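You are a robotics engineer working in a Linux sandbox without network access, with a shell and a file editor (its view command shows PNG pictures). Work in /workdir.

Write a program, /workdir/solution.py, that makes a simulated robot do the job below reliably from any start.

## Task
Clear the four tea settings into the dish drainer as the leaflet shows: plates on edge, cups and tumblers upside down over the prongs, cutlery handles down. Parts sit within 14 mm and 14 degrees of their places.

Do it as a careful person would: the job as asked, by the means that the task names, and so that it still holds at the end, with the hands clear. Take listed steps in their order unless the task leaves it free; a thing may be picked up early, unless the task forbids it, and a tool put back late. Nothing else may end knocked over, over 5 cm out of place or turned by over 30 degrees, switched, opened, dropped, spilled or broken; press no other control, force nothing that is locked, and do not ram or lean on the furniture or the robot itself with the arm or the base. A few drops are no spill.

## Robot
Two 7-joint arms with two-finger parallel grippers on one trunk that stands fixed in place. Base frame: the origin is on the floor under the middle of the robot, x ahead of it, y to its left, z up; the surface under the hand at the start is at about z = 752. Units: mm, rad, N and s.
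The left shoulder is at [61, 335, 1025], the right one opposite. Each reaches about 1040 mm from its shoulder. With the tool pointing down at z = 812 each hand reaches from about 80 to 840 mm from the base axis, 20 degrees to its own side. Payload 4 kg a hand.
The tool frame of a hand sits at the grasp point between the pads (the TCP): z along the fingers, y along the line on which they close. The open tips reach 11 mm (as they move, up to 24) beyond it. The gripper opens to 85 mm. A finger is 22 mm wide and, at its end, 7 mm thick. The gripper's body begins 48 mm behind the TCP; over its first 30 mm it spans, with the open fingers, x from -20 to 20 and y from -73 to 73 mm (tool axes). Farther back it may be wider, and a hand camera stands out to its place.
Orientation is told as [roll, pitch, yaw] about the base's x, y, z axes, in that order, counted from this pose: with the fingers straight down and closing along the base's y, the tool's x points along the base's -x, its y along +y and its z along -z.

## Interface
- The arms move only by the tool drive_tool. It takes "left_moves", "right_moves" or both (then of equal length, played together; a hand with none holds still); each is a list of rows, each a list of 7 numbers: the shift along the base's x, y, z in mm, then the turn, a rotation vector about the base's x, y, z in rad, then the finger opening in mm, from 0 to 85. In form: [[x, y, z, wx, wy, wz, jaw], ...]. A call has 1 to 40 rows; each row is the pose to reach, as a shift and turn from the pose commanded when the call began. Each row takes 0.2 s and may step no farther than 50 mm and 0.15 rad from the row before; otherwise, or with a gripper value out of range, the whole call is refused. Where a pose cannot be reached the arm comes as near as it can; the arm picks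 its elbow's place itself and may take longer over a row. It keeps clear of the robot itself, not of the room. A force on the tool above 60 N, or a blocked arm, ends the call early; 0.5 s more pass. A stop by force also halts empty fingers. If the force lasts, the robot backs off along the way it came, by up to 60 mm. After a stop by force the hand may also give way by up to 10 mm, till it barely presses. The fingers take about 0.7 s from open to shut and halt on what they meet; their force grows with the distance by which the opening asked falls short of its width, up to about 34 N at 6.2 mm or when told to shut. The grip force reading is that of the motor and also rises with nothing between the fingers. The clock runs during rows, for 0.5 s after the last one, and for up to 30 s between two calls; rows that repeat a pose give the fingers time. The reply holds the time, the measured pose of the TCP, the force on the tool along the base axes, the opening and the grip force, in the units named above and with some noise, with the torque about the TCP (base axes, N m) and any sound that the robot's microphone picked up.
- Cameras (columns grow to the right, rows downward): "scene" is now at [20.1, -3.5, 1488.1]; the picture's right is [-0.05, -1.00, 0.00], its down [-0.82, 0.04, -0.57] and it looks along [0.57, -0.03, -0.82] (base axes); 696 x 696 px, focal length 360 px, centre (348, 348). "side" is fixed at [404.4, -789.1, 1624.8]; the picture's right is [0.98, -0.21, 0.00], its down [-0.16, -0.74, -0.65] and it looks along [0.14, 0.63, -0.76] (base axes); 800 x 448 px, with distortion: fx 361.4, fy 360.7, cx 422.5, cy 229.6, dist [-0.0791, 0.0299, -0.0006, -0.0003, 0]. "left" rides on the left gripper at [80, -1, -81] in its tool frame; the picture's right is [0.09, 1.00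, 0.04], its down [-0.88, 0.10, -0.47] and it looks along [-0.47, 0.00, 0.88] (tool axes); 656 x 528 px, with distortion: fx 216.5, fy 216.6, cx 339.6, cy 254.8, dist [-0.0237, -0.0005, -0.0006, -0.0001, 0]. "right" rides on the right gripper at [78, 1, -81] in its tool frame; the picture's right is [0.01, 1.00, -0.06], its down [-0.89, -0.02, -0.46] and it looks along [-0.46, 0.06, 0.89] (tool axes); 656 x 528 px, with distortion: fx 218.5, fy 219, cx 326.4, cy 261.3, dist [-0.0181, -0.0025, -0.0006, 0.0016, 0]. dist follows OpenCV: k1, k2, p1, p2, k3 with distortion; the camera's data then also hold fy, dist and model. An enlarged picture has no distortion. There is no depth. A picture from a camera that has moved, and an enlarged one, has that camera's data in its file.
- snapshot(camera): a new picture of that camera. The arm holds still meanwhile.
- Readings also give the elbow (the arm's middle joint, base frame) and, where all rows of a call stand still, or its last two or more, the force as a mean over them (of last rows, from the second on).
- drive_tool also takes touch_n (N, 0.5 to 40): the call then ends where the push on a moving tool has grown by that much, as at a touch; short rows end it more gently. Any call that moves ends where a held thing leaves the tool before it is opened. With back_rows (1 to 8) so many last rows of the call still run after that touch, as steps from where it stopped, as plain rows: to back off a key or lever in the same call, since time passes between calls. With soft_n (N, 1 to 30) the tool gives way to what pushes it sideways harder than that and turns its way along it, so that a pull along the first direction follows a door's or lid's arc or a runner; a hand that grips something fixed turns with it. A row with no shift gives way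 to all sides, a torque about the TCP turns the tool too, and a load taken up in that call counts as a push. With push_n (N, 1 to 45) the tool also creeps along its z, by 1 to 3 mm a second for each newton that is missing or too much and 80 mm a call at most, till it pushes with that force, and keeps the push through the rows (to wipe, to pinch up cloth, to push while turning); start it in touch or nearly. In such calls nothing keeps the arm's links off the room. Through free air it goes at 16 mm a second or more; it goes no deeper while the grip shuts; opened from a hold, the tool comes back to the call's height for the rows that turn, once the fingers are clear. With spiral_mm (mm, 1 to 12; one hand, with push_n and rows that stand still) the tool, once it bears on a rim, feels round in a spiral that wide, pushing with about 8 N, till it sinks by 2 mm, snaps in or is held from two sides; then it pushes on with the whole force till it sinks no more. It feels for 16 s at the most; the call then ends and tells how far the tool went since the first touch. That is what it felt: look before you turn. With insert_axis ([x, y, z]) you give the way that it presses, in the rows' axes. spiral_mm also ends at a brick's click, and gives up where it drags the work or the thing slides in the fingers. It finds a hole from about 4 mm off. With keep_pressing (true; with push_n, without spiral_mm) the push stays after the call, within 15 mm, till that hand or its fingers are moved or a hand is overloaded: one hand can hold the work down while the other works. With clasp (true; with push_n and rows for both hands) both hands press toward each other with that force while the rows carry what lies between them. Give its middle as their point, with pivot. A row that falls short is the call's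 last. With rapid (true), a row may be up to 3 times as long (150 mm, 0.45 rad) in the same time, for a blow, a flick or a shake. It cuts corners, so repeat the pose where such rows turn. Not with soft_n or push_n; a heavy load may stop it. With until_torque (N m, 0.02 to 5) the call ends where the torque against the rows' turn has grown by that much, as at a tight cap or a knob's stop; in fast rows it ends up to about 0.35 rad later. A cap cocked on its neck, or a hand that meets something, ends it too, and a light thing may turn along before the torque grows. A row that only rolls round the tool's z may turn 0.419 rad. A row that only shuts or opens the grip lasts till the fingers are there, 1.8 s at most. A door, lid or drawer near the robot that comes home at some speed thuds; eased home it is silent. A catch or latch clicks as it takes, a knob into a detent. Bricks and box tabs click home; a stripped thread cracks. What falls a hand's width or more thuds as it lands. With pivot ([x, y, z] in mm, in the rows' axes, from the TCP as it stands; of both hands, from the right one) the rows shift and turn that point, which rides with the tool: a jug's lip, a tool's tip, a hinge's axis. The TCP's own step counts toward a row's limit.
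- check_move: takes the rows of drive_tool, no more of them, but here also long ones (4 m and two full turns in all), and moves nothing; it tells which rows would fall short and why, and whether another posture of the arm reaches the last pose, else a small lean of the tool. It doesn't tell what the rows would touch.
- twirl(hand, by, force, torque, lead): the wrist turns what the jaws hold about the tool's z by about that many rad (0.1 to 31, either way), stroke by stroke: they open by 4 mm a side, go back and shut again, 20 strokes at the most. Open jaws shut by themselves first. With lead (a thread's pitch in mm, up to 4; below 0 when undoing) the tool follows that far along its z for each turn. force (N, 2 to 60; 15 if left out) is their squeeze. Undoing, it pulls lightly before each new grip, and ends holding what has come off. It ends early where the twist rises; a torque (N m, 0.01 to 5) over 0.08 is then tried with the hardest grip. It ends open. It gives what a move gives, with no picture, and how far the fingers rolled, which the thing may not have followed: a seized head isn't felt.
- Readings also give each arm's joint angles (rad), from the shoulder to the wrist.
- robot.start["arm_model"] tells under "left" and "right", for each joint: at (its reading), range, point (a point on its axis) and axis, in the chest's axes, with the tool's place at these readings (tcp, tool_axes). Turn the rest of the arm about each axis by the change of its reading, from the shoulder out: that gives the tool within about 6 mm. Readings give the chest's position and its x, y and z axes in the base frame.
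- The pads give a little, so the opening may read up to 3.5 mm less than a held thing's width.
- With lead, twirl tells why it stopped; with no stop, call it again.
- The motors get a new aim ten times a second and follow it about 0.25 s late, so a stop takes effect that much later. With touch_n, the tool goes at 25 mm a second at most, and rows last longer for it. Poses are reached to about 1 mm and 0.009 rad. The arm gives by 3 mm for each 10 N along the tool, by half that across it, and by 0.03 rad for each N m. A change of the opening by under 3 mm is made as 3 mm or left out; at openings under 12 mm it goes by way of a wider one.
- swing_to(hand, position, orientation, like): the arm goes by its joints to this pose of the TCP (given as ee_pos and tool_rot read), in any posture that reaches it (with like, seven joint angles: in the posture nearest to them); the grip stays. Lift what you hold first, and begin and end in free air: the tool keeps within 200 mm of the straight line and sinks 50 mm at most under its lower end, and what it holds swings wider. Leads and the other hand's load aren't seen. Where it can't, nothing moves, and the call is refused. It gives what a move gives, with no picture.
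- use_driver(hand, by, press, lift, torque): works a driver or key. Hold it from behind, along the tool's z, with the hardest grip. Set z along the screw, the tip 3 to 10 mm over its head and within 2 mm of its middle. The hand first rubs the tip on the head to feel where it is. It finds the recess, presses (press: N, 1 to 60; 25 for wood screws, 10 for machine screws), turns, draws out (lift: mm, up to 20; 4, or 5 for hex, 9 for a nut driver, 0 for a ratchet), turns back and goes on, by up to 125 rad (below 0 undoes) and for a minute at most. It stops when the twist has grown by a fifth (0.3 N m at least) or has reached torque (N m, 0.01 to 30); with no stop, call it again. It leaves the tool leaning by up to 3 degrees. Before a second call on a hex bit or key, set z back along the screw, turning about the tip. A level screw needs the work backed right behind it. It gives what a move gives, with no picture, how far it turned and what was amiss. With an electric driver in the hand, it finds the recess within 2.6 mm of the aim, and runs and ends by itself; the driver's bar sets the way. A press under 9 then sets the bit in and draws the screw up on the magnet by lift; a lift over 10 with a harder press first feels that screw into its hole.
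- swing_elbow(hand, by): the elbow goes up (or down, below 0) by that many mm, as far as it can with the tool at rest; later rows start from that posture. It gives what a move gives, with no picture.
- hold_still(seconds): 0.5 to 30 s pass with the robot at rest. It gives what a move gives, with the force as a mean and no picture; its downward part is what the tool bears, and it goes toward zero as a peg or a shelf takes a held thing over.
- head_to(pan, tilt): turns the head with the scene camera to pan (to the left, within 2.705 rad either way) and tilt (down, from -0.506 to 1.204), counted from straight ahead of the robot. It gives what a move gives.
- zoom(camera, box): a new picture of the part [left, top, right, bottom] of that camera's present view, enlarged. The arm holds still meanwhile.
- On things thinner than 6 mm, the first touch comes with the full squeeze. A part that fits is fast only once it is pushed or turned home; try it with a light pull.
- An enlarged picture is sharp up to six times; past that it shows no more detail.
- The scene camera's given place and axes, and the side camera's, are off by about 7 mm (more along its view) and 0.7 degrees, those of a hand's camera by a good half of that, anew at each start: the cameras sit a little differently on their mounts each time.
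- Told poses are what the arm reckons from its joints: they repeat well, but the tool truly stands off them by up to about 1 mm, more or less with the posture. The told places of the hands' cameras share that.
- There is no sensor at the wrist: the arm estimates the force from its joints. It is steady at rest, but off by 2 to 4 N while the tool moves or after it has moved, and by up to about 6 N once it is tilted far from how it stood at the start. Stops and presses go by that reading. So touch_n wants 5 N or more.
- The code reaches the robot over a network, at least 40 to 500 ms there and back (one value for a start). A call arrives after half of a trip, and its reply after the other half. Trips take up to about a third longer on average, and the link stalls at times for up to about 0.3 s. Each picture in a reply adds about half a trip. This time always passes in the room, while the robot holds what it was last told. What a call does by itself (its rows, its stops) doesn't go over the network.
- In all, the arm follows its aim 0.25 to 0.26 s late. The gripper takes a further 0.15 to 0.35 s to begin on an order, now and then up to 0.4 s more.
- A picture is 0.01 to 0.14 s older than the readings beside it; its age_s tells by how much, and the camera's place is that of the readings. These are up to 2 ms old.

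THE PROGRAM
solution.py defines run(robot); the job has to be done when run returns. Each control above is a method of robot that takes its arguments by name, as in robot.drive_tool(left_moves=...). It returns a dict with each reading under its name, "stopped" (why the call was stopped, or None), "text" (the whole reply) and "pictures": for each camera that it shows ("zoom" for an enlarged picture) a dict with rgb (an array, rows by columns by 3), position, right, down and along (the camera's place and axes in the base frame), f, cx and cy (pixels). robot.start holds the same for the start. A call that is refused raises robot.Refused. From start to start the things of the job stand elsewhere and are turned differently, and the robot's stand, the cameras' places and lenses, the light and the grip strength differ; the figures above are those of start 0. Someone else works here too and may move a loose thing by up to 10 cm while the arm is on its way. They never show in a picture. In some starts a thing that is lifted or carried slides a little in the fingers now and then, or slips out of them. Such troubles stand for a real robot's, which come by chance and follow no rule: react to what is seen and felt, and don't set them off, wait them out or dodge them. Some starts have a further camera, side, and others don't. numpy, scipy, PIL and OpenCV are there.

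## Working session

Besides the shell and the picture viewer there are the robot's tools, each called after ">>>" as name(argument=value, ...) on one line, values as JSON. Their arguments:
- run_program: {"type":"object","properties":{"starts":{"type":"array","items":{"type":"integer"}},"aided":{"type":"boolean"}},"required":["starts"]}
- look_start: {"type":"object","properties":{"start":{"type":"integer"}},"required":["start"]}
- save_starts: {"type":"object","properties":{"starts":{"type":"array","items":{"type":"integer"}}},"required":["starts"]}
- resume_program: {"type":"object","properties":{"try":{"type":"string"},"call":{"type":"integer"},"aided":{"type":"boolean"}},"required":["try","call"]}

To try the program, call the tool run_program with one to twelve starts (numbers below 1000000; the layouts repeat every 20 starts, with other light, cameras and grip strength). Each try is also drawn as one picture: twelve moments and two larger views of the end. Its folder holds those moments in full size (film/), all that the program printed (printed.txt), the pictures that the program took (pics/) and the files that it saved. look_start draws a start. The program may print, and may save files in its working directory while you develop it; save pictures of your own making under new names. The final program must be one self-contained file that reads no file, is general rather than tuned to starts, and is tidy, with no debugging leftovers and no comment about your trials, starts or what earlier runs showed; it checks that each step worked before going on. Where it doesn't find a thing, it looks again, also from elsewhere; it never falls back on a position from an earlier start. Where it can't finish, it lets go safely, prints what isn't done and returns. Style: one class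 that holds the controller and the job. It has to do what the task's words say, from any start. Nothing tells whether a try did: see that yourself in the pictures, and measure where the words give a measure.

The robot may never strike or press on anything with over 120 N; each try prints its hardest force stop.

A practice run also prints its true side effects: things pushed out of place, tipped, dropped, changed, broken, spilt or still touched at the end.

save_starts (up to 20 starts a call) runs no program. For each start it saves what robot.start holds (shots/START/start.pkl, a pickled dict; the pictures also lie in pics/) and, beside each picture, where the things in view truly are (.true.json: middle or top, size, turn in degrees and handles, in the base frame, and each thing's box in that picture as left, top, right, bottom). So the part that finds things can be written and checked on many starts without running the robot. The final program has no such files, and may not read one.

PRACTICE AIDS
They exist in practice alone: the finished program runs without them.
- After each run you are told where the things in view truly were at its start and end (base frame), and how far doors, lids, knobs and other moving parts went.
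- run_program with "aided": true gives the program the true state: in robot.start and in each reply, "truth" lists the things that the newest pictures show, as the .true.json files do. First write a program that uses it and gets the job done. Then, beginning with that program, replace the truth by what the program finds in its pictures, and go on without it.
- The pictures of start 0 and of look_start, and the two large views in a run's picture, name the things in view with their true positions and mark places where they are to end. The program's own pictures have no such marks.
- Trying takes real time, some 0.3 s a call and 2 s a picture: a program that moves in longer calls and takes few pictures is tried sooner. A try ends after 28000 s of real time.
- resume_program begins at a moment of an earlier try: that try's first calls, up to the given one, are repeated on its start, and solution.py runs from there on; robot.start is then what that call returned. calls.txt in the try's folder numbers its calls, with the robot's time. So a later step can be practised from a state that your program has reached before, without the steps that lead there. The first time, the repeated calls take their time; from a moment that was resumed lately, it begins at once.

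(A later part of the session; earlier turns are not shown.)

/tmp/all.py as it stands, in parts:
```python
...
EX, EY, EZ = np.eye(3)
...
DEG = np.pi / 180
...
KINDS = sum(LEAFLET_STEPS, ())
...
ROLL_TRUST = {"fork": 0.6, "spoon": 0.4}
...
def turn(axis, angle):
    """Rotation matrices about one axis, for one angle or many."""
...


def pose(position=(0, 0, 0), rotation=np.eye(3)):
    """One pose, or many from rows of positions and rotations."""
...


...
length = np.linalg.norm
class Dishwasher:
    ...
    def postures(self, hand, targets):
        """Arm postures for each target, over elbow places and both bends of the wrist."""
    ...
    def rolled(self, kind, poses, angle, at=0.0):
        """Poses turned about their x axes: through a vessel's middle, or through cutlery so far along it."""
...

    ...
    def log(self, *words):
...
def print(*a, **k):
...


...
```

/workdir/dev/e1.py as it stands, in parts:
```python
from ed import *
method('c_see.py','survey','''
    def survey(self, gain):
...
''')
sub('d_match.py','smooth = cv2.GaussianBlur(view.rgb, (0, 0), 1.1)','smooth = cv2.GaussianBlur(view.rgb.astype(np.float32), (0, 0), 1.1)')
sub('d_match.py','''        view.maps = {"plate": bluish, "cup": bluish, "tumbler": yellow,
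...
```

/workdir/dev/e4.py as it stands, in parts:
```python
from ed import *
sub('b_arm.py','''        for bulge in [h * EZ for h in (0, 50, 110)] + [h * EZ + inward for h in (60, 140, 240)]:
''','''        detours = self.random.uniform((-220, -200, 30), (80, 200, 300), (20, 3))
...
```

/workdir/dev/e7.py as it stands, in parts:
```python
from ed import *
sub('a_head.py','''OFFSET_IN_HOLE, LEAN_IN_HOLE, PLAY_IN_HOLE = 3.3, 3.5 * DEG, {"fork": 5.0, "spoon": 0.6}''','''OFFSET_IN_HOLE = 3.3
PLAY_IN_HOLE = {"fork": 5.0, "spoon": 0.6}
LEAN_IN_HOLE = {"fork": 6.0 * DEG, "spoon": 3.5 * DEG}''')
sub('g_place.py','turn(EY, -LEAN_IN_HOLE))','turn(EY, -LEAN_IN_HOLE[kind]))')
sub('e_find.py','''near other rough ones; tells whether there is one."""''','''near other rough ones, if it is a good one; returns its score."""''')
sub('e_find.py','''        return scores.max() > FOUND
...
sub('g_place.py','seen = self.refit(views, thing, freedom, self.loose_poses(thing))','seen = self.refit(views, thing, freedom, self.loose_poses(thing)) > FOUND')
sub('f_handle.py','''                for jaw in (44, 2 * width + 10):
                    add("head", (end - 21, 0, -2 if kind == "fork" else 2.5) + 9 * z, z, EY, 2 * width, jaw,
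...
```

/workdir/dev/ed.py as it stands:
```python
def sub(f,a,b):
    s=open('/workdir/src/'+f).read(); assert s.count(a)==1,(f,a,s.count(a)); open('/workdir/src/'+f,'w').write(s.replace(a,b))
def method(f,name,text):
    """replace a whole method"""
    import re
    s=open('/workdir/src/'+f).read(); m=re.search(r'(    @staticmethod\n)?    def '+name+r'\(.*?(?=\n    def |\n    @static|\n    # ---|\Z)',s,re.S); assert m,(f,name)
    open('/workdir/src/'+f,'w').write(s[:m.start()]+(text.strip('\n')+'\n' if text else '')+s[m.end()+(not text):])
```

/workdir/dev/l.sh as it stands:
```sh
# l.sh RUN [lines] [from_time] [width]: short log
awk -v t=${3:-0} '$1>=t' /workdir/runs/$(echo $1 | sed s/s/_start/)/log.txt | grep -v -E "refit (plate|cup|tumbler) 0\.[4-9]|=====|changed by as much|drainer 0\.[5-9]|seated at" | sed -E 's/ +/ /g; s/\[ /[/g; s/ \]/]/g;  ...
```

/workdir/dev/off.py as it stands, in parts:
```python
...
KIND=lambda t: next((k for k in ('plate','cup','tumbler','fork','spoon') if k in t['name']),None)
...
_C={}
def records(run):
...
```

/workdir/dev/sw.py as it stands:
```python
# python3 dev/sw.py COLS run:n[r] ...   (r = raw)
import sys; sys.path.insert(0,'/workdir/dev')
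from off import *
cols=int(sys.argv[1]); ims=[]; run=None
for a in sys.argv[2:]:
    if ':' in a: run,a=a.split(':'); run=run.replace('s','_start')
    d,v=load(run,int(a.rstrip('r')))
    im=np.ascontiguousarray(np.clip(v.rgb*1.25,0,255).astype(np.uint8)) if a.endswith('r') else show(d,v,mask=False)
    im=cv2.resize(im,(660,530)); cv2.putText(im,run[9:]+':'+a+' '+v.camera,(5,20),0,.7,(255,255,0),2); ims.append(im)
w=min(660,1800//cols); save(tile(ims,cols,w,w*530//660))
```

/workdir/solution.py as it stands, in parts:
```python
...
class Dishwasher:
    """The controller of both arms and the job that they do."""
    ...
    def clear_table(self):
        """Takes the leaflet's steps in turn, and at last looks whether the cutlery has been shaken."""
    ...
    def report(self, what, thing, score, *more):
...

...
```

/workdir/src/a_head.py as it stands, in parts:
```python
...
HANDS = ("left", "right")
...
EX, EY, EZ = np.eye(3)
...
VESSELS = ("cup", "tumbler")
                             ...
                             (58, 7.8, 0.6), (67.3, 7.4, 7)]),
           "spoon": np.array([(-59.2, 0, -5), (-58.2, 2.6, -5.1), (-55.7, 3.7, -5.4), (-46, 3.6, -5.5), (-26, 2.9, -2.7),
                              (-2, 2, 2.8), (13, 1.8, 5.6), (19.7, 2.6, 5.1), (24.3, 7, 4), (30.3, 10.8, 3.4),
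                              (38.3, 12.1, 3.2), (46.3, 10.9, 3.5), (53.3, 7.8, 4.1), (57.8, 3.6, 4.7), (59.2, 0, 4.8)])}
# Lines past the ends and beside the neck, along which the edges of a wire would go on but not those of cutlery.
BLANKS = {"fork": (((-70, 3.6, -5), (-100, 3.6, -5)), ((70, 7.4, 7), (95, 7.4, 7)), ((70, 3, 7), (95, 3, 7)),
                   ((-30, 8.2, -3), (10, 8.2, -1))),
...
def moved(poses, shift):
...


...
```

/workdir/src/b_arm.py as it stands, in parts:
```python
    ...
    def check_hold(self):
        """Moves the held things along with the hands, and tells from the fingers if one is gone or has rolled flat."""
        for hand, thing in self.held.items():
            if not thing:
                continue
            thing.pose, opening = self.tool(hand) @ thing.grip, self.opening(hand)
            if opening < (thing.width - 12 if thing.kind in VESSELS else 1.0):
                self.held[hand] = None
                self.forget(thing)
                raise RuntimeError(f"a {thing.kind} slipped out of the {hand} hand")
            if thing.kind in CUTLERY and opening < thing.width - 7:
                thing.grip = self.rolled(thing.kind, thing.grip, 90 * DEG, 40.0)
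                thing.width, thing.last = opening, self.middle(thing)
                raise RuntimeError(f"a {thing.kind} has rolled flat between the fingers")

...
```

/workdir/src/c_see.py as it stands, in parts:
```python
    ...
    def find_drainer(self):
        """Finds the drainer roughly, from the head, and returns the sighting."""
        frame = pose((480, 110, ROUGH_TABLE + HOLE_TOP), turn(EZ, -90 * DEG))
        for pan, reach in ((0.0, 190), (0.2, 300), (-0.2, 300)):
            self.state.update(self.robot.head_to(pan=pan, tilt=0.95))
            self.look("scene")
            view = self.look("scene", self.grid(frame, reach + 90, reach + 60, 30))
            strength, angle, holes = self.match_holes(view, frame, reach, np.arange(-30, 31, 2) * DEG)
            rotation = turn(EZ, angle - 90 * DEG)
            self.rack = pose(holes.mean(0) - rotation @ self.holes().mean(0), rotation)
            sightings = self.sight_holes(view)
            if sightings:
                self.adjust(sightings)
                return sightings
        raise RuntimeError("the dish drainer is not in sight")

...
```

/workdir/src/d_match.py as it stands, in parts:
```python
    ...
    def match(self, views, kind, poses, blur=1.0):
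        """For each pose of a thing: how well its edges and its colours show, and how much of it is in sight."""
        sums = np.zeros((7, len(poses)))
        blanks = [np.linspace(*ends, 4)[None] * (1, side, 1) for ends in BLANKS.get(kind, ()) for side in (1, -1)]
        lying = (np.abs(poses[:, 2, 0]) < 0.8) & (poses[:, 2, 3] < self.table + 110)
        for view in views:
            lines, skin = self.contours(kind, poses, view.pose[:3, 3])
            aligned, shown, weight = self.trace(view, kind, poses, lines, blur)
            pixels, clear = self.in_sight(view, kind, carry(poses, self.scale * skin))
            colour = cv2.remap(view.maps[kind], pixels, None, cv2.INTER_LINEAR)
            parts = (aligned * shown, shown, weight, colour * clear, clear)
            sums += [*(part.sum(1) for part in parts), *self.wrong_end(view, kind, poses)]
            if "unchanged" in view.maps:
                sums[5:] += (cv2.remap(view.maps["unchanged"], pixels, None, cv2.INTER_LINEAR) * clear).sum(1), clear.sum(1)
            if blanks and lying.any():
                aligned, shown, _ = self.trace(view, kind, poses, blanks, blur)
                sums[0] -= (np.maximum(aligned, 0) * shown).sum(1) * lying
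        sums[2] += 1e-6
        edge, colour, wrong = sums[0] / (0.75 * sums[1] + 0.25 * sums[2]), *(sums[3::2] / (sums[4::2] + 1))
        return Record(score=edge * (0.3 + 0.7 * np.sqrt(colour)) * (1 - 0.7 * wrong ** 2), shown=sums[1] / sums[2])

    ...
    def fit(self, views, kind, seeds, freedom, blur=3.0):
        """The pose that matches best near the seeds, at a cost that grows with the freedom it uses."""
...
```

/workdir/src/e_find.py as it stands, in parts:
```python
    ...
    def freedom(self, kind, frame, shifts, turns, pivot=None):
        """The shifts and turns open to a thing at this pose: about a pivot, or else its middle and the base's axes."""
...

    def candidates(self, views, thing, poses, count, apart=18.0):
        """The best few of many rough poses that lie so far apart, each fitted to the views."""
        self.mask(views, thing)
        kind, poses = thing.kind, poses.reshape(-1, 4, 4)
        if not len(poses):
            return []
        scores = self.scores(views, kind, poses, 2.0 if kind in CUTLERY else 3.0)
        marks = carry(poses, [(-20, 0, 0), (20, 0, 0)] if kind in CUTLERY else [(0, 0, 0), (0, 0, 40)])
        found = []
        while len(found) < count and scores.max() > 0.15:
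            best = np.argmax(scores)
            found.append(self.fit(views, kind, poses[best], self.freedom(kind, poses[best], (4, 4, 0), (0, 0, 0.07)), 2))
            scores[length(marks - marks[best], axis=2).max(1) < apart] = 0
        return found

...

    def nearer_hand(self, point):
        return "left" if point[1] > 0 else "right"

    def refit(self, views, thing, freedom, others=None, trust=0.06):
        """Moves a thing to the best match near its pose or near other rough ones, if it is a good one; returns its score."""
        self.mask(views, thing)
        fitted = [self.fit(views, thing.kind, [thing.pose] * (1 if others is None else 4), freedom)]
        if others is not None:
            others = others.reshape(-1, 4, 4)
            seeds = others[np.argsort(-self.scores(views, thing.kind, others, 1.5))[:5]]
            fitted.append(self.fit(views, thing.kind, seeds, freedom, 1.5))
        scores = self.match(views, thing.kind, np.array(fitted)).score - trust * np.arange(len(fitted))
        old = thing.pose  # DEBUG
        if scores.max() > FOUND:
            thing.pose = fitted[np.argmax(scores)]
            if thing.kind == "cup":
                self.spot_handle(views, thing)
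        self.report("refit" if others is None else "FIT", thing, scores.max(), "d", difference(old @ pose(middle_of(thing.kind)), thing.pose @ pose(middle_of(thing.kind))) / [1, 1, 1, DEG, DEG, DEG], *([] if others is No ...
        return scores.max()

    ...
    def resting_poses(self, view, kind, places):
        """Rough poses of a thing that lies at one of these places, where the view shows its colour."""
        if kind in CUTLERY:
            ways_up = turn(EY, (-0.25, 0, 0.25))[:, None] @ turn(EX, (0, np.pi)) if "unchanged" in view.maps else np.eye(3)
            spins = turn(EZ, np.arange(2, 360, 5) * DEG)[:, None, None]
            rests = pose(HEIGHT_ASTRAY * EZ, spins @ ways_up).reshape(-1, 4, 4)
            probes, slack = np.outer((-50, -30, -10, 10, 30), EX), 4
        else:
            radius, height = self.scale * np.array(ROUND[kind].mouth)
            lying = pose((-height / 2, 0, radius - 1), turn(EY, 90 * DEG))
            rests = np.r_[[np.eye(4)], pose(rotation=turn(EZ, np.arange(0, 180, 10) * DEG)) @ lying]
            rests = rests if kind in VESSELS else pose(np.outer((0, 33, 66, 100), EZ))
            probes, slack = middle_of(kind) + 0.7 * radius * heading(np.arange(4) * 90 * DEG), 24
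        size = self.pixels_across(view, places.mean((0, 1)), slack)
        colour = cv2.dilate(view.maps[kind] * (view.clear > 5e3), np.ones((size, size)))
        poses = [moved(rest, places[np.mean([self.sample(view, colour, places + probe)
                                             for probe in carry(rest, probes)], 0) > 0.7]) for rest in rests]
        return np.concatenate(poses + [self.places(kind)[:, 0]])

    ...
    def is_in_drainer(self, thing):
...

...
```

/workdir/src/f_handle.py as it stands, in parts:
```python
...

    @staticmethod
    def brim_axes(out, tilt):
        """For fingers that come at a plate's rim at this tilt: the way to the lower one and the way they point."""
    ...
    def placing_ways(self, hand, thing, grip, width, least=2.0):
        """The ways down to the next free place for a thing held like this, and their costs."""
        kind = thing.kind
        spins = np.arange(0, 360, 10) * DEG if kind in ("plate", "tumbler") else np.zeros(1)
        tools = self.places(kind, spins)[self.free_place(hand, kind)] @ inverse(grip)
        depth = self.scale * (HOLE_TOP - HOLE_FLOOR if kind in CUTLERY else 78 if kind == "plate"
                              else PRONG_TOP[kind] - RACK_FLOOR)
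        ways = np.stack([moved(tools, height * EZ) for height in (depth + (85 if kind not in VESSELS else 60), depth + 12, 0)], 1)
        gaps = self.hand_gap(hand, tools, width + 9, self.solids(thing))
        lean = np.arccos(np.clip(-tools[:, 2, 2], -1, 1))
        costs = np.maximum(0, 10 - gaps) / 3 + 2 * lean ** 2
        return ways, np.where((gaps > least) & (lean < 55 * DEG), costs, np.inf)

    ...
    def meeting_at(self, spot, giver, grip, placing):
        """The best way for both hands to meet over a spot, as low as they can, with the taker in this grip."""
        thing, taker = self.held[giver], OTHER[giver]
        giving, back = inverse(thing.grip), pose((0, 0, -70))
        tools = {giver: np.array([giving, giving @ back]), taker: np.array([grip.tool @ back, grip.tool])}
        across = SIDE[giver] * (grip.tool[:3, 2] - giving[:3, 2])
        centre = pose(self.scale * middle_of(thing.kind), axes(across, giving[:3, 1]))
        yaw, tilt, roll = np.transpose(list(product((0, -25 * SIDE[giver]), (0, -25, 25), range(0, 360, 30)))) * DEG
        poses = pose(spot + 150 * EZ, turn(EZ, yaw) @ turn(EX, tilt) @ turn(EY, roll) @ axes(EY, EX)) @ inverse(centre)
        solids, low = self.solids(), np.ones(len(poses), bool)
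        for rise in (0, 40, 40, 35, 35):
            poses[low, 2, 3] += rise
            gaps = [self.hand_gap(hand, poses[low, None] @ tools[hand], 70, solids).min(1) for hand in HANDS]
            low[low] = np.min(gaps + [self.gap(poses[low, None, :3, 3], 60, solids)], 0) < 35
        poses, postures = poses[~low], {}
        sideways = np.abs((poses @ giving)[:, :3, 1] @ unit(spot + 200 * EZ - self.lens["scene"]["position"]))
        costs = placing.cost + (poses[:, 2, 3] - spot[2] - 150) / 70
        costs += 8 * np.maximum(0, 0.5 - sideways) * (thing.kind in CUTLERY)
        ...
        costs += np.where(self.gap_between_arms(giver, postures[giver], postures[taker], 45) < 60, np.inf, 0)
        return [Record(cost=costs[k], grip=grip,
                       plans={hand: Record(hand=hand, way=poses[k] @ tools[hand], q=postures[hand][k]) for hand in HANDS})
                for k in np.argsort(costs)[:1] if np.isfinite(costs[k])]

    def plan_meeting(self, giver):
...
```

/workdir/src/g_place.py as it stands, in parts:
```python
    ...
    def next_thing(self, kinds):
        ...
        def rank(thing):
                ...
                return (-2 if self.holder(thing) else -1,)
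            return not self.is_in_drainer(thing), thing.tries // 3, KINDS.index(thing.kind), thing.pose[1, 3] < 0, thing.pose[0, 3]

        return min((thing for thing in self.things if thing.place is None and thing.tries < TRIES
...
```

```bash
cd /workdir; sh dev/l.sh 032s121 30 0 190; python3 -W ignore dev/sw.py 3 032s121:1r 2r 3 | tail -1
```

```text
 233 place left 0 cost 1.6 z [0. 0. -1.]
 242 TROUBLE a spoon has rolled flat between the fingers
 242 place left 0 cost 1.3 z [0. 0. -1.]
 249 v2 FIT spoon 0.47 [419. 199. 879.] y-89 t79 | err [0.1 -2.2 1.4] y-108 t83 [-3.8 4.2 0.6] d [-2. 7.8 -1.4 11.1 0.6 -2.5] 0 0.54 0.38
 251 v4 FIT spoon 0.54 [416. 209. 900.] y-88 t82 | err [-4.8 -4.4 10.3] y-108 t83 [-3.9 4.2 0.3] d [-6.4 5.8 7.5 7.6 0.5 -0.4] 1 0.58 0.56
 255 touched 67.44112622301532 
 258 TROUBLE a spoon did not go down into its place
 258 place left 0 cost 0.7 z [0. -0.1 -1.]
 261 v7 FIT spoon 0.50 [424. 193. 878.] y-145 t86 | err [-1.2 -0.6 8.5] y160 t90 [4.3 6.4 0.1] d [3.7 2.6 -1.6 2.8 -4.6 -0.2] 0 0.56 0.37
 267 touched 9.108408063589081 
 276 v10 FIT spoon 0.48 [421. 190. 811.] y72 t99 | err [1. -3.1 -0.1] y66 t98 [0.6 -1.8 0.2] d [0.7 -2.2 -10. -5.7 1.8 -5.7] 1 0.48 0.56
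 276 SEAT spoon 0 [0.9 -0.1 -0.9] [-1.3 -9.3 -5.8]
 280 MEM ['224396', '80044']
```

View /workdir/dev/m.png

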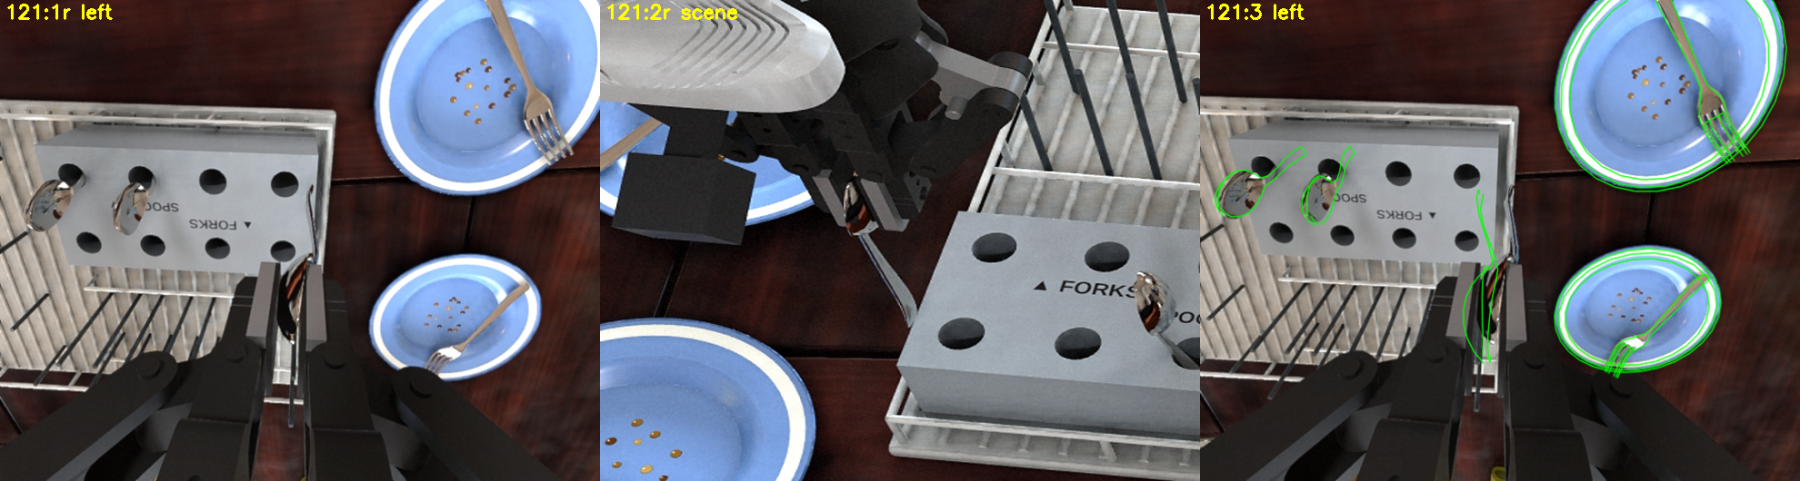

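```bash
cd /workdir/dev; export OMP_NUM_THREADS=1 OPENBLAS_NUM_THREADS=1; python3 - <<'E'
from ed import *
sub('b_arm.py','self.rolled(thing.kind, thing.grip, 90 * DEG, 40.0)','thing.grip @ pose(rotation=turn(EX, 90 * DEG))')
E
cat > seats.py <<'E'
# seat statistics of a batch, and the true tilts at the end (aided runs)
from off import *
import off,re
np.set_printoptions(precision=1)
A={k:[] for k in KINDS}; T={k:[] for k in KINDS}
for f in sorted(glob.glob('/workdir/runs/'+sys.argv[1]+'/log.txt')):
    run=f.split('/')[-2]
    for l in open(f):
        if ' SEAT ' in l:
            x=np.array(re.findall(r'-?\d+\.\d*',l),float); k=l.split()[2]
            A[k].append((length(x[:3]),length(x[3:]*(1,1,ROLL_TRUST.get(k,1))),*x))
    r=records(run)[0][-1]; off._C.clear()
    for t in r['truth']:
        if KIND(t): T[KIND(t)].append(t.get('tilt',0))
for k in KINDS:
    a=np.array(A[k]); print(k,len(a),'mm',np.percentile(a[:,0],(50,90,98,100)),'deg',np.percentile(a[:,1],(50,90,98,100)),'mean',a[:,2:].mean(0),'sd',a[:,2:].std(0))
    print('    true tilts',dict(zip(*[x.tolist() for x in np.unique(T[k],return_counts=True)])))
E
python3 -W ignore seats.py '031_*'
```

```text
spoon 141 mm [1.6 3.1 4.3 4.8] deg [5.6 7.8 9.  9.4] mean [-1.   0.3 -0.2 -0.1 -5.   0.8] sd [1.2 0.8 0.9 1.3 1.6 5.2]
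    true tilts {0: 1, 94: 1, 95: 12, 96: 11, 97: 5, 98: 6}
fork 152 mm [7.  8.1 8.9 9.3] deg [ 7.8 10.9 20.5 21.4] mean [-6.4 -0.9 -1.9 -1.4 -7.3  4.8] sd [1.2 1.5 0.8 2.1 2.1 4.8]
    true tilts {96: 7, 97: 13, 98: 8, 99: 4, 101: 4}
plate 96 mm [2.4 3.5 4.8 5.4] deg [2.6 3.3 4.3 4.4] mean [-1.9  0.8 -0.4  0.  -2.5 -0. ] sd [0.6 1.1 1.  0.  0.8 0. ]
    true tilts {87: 29, 88: 4, 89: 3}
cup 96 mm [1.  1.8 2.8 3.5] deg [2.2 3.4 4.7 5.3] mean [-0.2  0.1 -0.   0.5  1.1  0.3] sd [0.7 0.9 0.4 1.4 1.  1.2]
    true tilts {180: 36}
tumbler 96 mm [0.7 1.3 1.6 1.7] deg [0.3 0.6 0.9 1. ] mean [ 0.   0.2  0.2 -0.1  0.   0. ] sd [0.4 0.6 0.4 0.3 0.2 0. ]
    true tilts {180: 36}
```

```bash
cd /workdir; cat build.sh; cat > final.sh <<'E'
# builds the final program without debugging lines
cd /workdir
python3 - <<'P'
import glob
parts=[''.join(l for l in open(f) if '# DEBUG' not in l).strip('\n') for f in sorted(glob.glob('src/[a-y]_*.py'))]
open('solution.py','w').write('\n\n'.join(parts)+'\n\n\ndef run(robot):\n    Dishwasher(robot).clear_table()\n')
P
E
cat > dev/lint.py <<'E'
import ast,re,collections
s=open('/workdir/solution.py').read(); t=ast.parse(s)
for n,l in enumerate(s.split('\n'),1):
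    if len(l)>120: print('long',n,len(l),l.strip()[:70])
W=collections.Counter(re.findall(r'[A-Za-z_]\w*',s))
for n in ast.walk(t):
    if isinstance(n,ast.FunctionDef):
        if W[n.name]<2: print('unused def',n.name)
        st={x.id for x in ast.walk(n) if isinstance(x,ast.Name) and isinstance(x.ctx,ast.Store)}|{a.arg for a in n.args.args}
        ld={x.id for x in ast.walk(n) if isinstance(x,ast.Name) and isinstance(x.ctx,ast.Load)}
        if st-ld-{'_'}: print('unused in',n.name,st-ld-{'_'})
for n in t.body:
    if isinstance(n,ast.Assign):
        for x in ast.walk(n):
            if isinstance(x,ast.Name) and W[x.id]<2: print('unused const',x.id)
print(len(s.split('\n')),'lines', [w for w in ('log(','report(','truth','DEBUG','nview','pickle') if 'self.'+w in s or w in s and w not in('log(',)])
E
sh final.sh; python3 dev/lint.py
```

```text
cd /workdir; cat src/[a-y]_*.py dev/debug.py > solution.py; python3 -c "import solution"
long 57 121 "spoon": np.array([(-59.2, 0, -5), (-58.2, 2.6, -5.1), (-55.7, 3.7, -5
long 59 121 (38.3, 12.1, 3.2), (46.3, 10.9, 3.5), (53.3, 7.8, 4.1), (57.8, 3.6, 4.
long 976 124 sums[5:] += (cv2.remap(view.maps["unchanged"], pixels, None, cv2.INTER
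long 1077 121 found.append(self.fit(views, kind, poses[best], self.freedom(kind, pos
long 1130 125 """Moves a thing to the best match near its pose or near other rough o
long 1210 123 ways_up = turn(EY, (-0.25, 0, 0.25))[:, None] @ turn(EX, (0, np.pi)) i
long 1417 130 ways = np.stack([moved(tools, height * EZ) for height in (depth + (85 
long 1608 122 plans={hand: Record(hand=hand, way=poses[k] @ tools[hand], q=postures[
long 1828 131 return not self.is_in_drainer(thing), thing.tries // 3, KINDS.index(th
unused def __init__
unused in find_drainer {'strength'}
unused in nearer_hand {'self'}
1872 lines []
```

```bash
cd /workdir/dev; python3 - <<'E'
from ed import *
sub('a_head.py','''           "spoon": np.array([(-59.2, 0, -5), (-58.2, 2.6, -5.1), (-55.7, 3.7, -5.4), (-46, 3.6, -5.5), (-26, 2.9, -2.7),
                              (-2, 2, 2.8), (13, 1.8, 5.6), (19.7, 2.6, 5.1), (24.3, 7, 4), (30.3, 10.8, 3.4),
                              (38.3, 12.1, 3.2), (46.3, 10.9, 3.5), (53.3, 7.8, 4.1), (57.8, 3.6, 4.7), (59.2, 0, 4.8)])}
''','''           "spoon": np.array([(-59.2, 0, -5), (-58.2, 2.6, -5.1), (-55.7, 3.7, -5.4), (-46, 3.6, -5.5),
                              (-26, 2.9, -2.7), (-2, 2, 2.8), (13, 1.8, 5.6), (19.7, 2.6, 5.1), (24.3, 7, 4),
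                              (30.3, 10.8, 3.4), (38.3, 12.1, 3.2), (46.3, 10.9, 3.5), (53.3, 7.8, 4.1),
                              (57.8, 3.6, 4.7), (59.2, 0, 4.8)])}
''')
sub('d_match.py','''                sums[5:] += (cv2.remap(view.maps["unchanged"], pixels, None, cv2.INTER_LINEAR) * clear).sum(1), clear.sum(1)
''','''                unchanged = cv2.remap(view.maps["unchanged"], pixels, None, cv2.INTER_LINEAR)
                sums[5:] += (unchanged * clear).sum(1), clear.sum(1)
''')
sub('e_find.py','''            found.append(self.fit(views, kind, poses[best], self.freedom(kind, poses[best], (4, 4, 0), (0, 0, 0.07)), 2))
''','''            freedom = self.freedom(kind, poses[best], (4, 4, 0), (0, 0, 0.07))
            found.append(self.fit(views, kind, poses[best], freedom, 2))
''')
sub('e_find.py','"""Moves a thing to the best match near its pose or near other rough ones, if it is a good one; returns its score."""','"""Moves a thing to the best match near its pose or other rough ones, if that is good; returns the score."""')
sub('e_find.py','''            ways_up = turn(EY, (-0.25, 0, 0.25))[:, None] @ turn(EX, (0, np.pi)) if "unchanged" in view.maps else np.eye(3)
''','''            fallen = turn(EY, (-0.25, 0, 0.25))[:, None] @ turn(EX, (0, np.pi))
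            ways_up = fallen if "unchanged" in view.maps else np.eye(3)
''')
sub('f_handle.py','''        ways = np.stack([moved(tools, height * EZ) for height in (depth + (85 if kind not in VESSELS else 60), depth + 12, 0)], 1)
''','''        heights = (depth + (60 if kind in VESSELS else 85), depth + 12, 0)
        ways = np.stack([moved(tools, height * EZ) for height in heights], 1)
''')
sub('f_handle.py','''        return [Record(cost=costs[k], grip=grip,
                       plans={hand: Record(hand=hand, way=poses[k] @ tools[hand], q=postures[hand][k]) for hand in HANDS})
''','''        return [Record(cost=costs[k], grip=grip,
                       plans={hand: Record(hand=hand, way=poses[k] @ tools[hand], q=postures[hand][k])
                              for hand in HANDS})
''')
sub('g_place.py','''            return not self.is_in_drainer(thing), thing.tries // 3, KINDS.index(thing.kind), thing.pose[1, 3] < 0, thing.pose[0, 3]
''','''            x, y, _ = thing.pose[:3, 3]
            return not self.is_in_drainer(thing), thing.tries // 3, KINDS.index(thing.kind), y < 0, x
''')
sub('c_see.py','strength, angle, holes = self.match_holes','_, angle, holes = self.match_holes')
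sub('e_find.py','''    def nearer_hand(self, point):''','''    @staticmethod
    def nearer_hand(point):''')
E
cd ..; sh final.sh; python3 dev/lint.py; sh build.sh; cd dev; export OMP_NUM_THREADS=1 OPENBLAS_NUM_THREADS=1; timeout 500 python3 -W ignore mock.py 1 3 | tail -8
```

```text
unused def __init__
1880 lines []
All four settings are in the drainer.
All four settings are in the drainer.
1 [505.   3.] placed 20/20 clock 1014 swing 69 calls 486 cpu 54  
2 [546. -58.] placed 19/19 clock 954 swing 39 calls 459 cpu 50  
```

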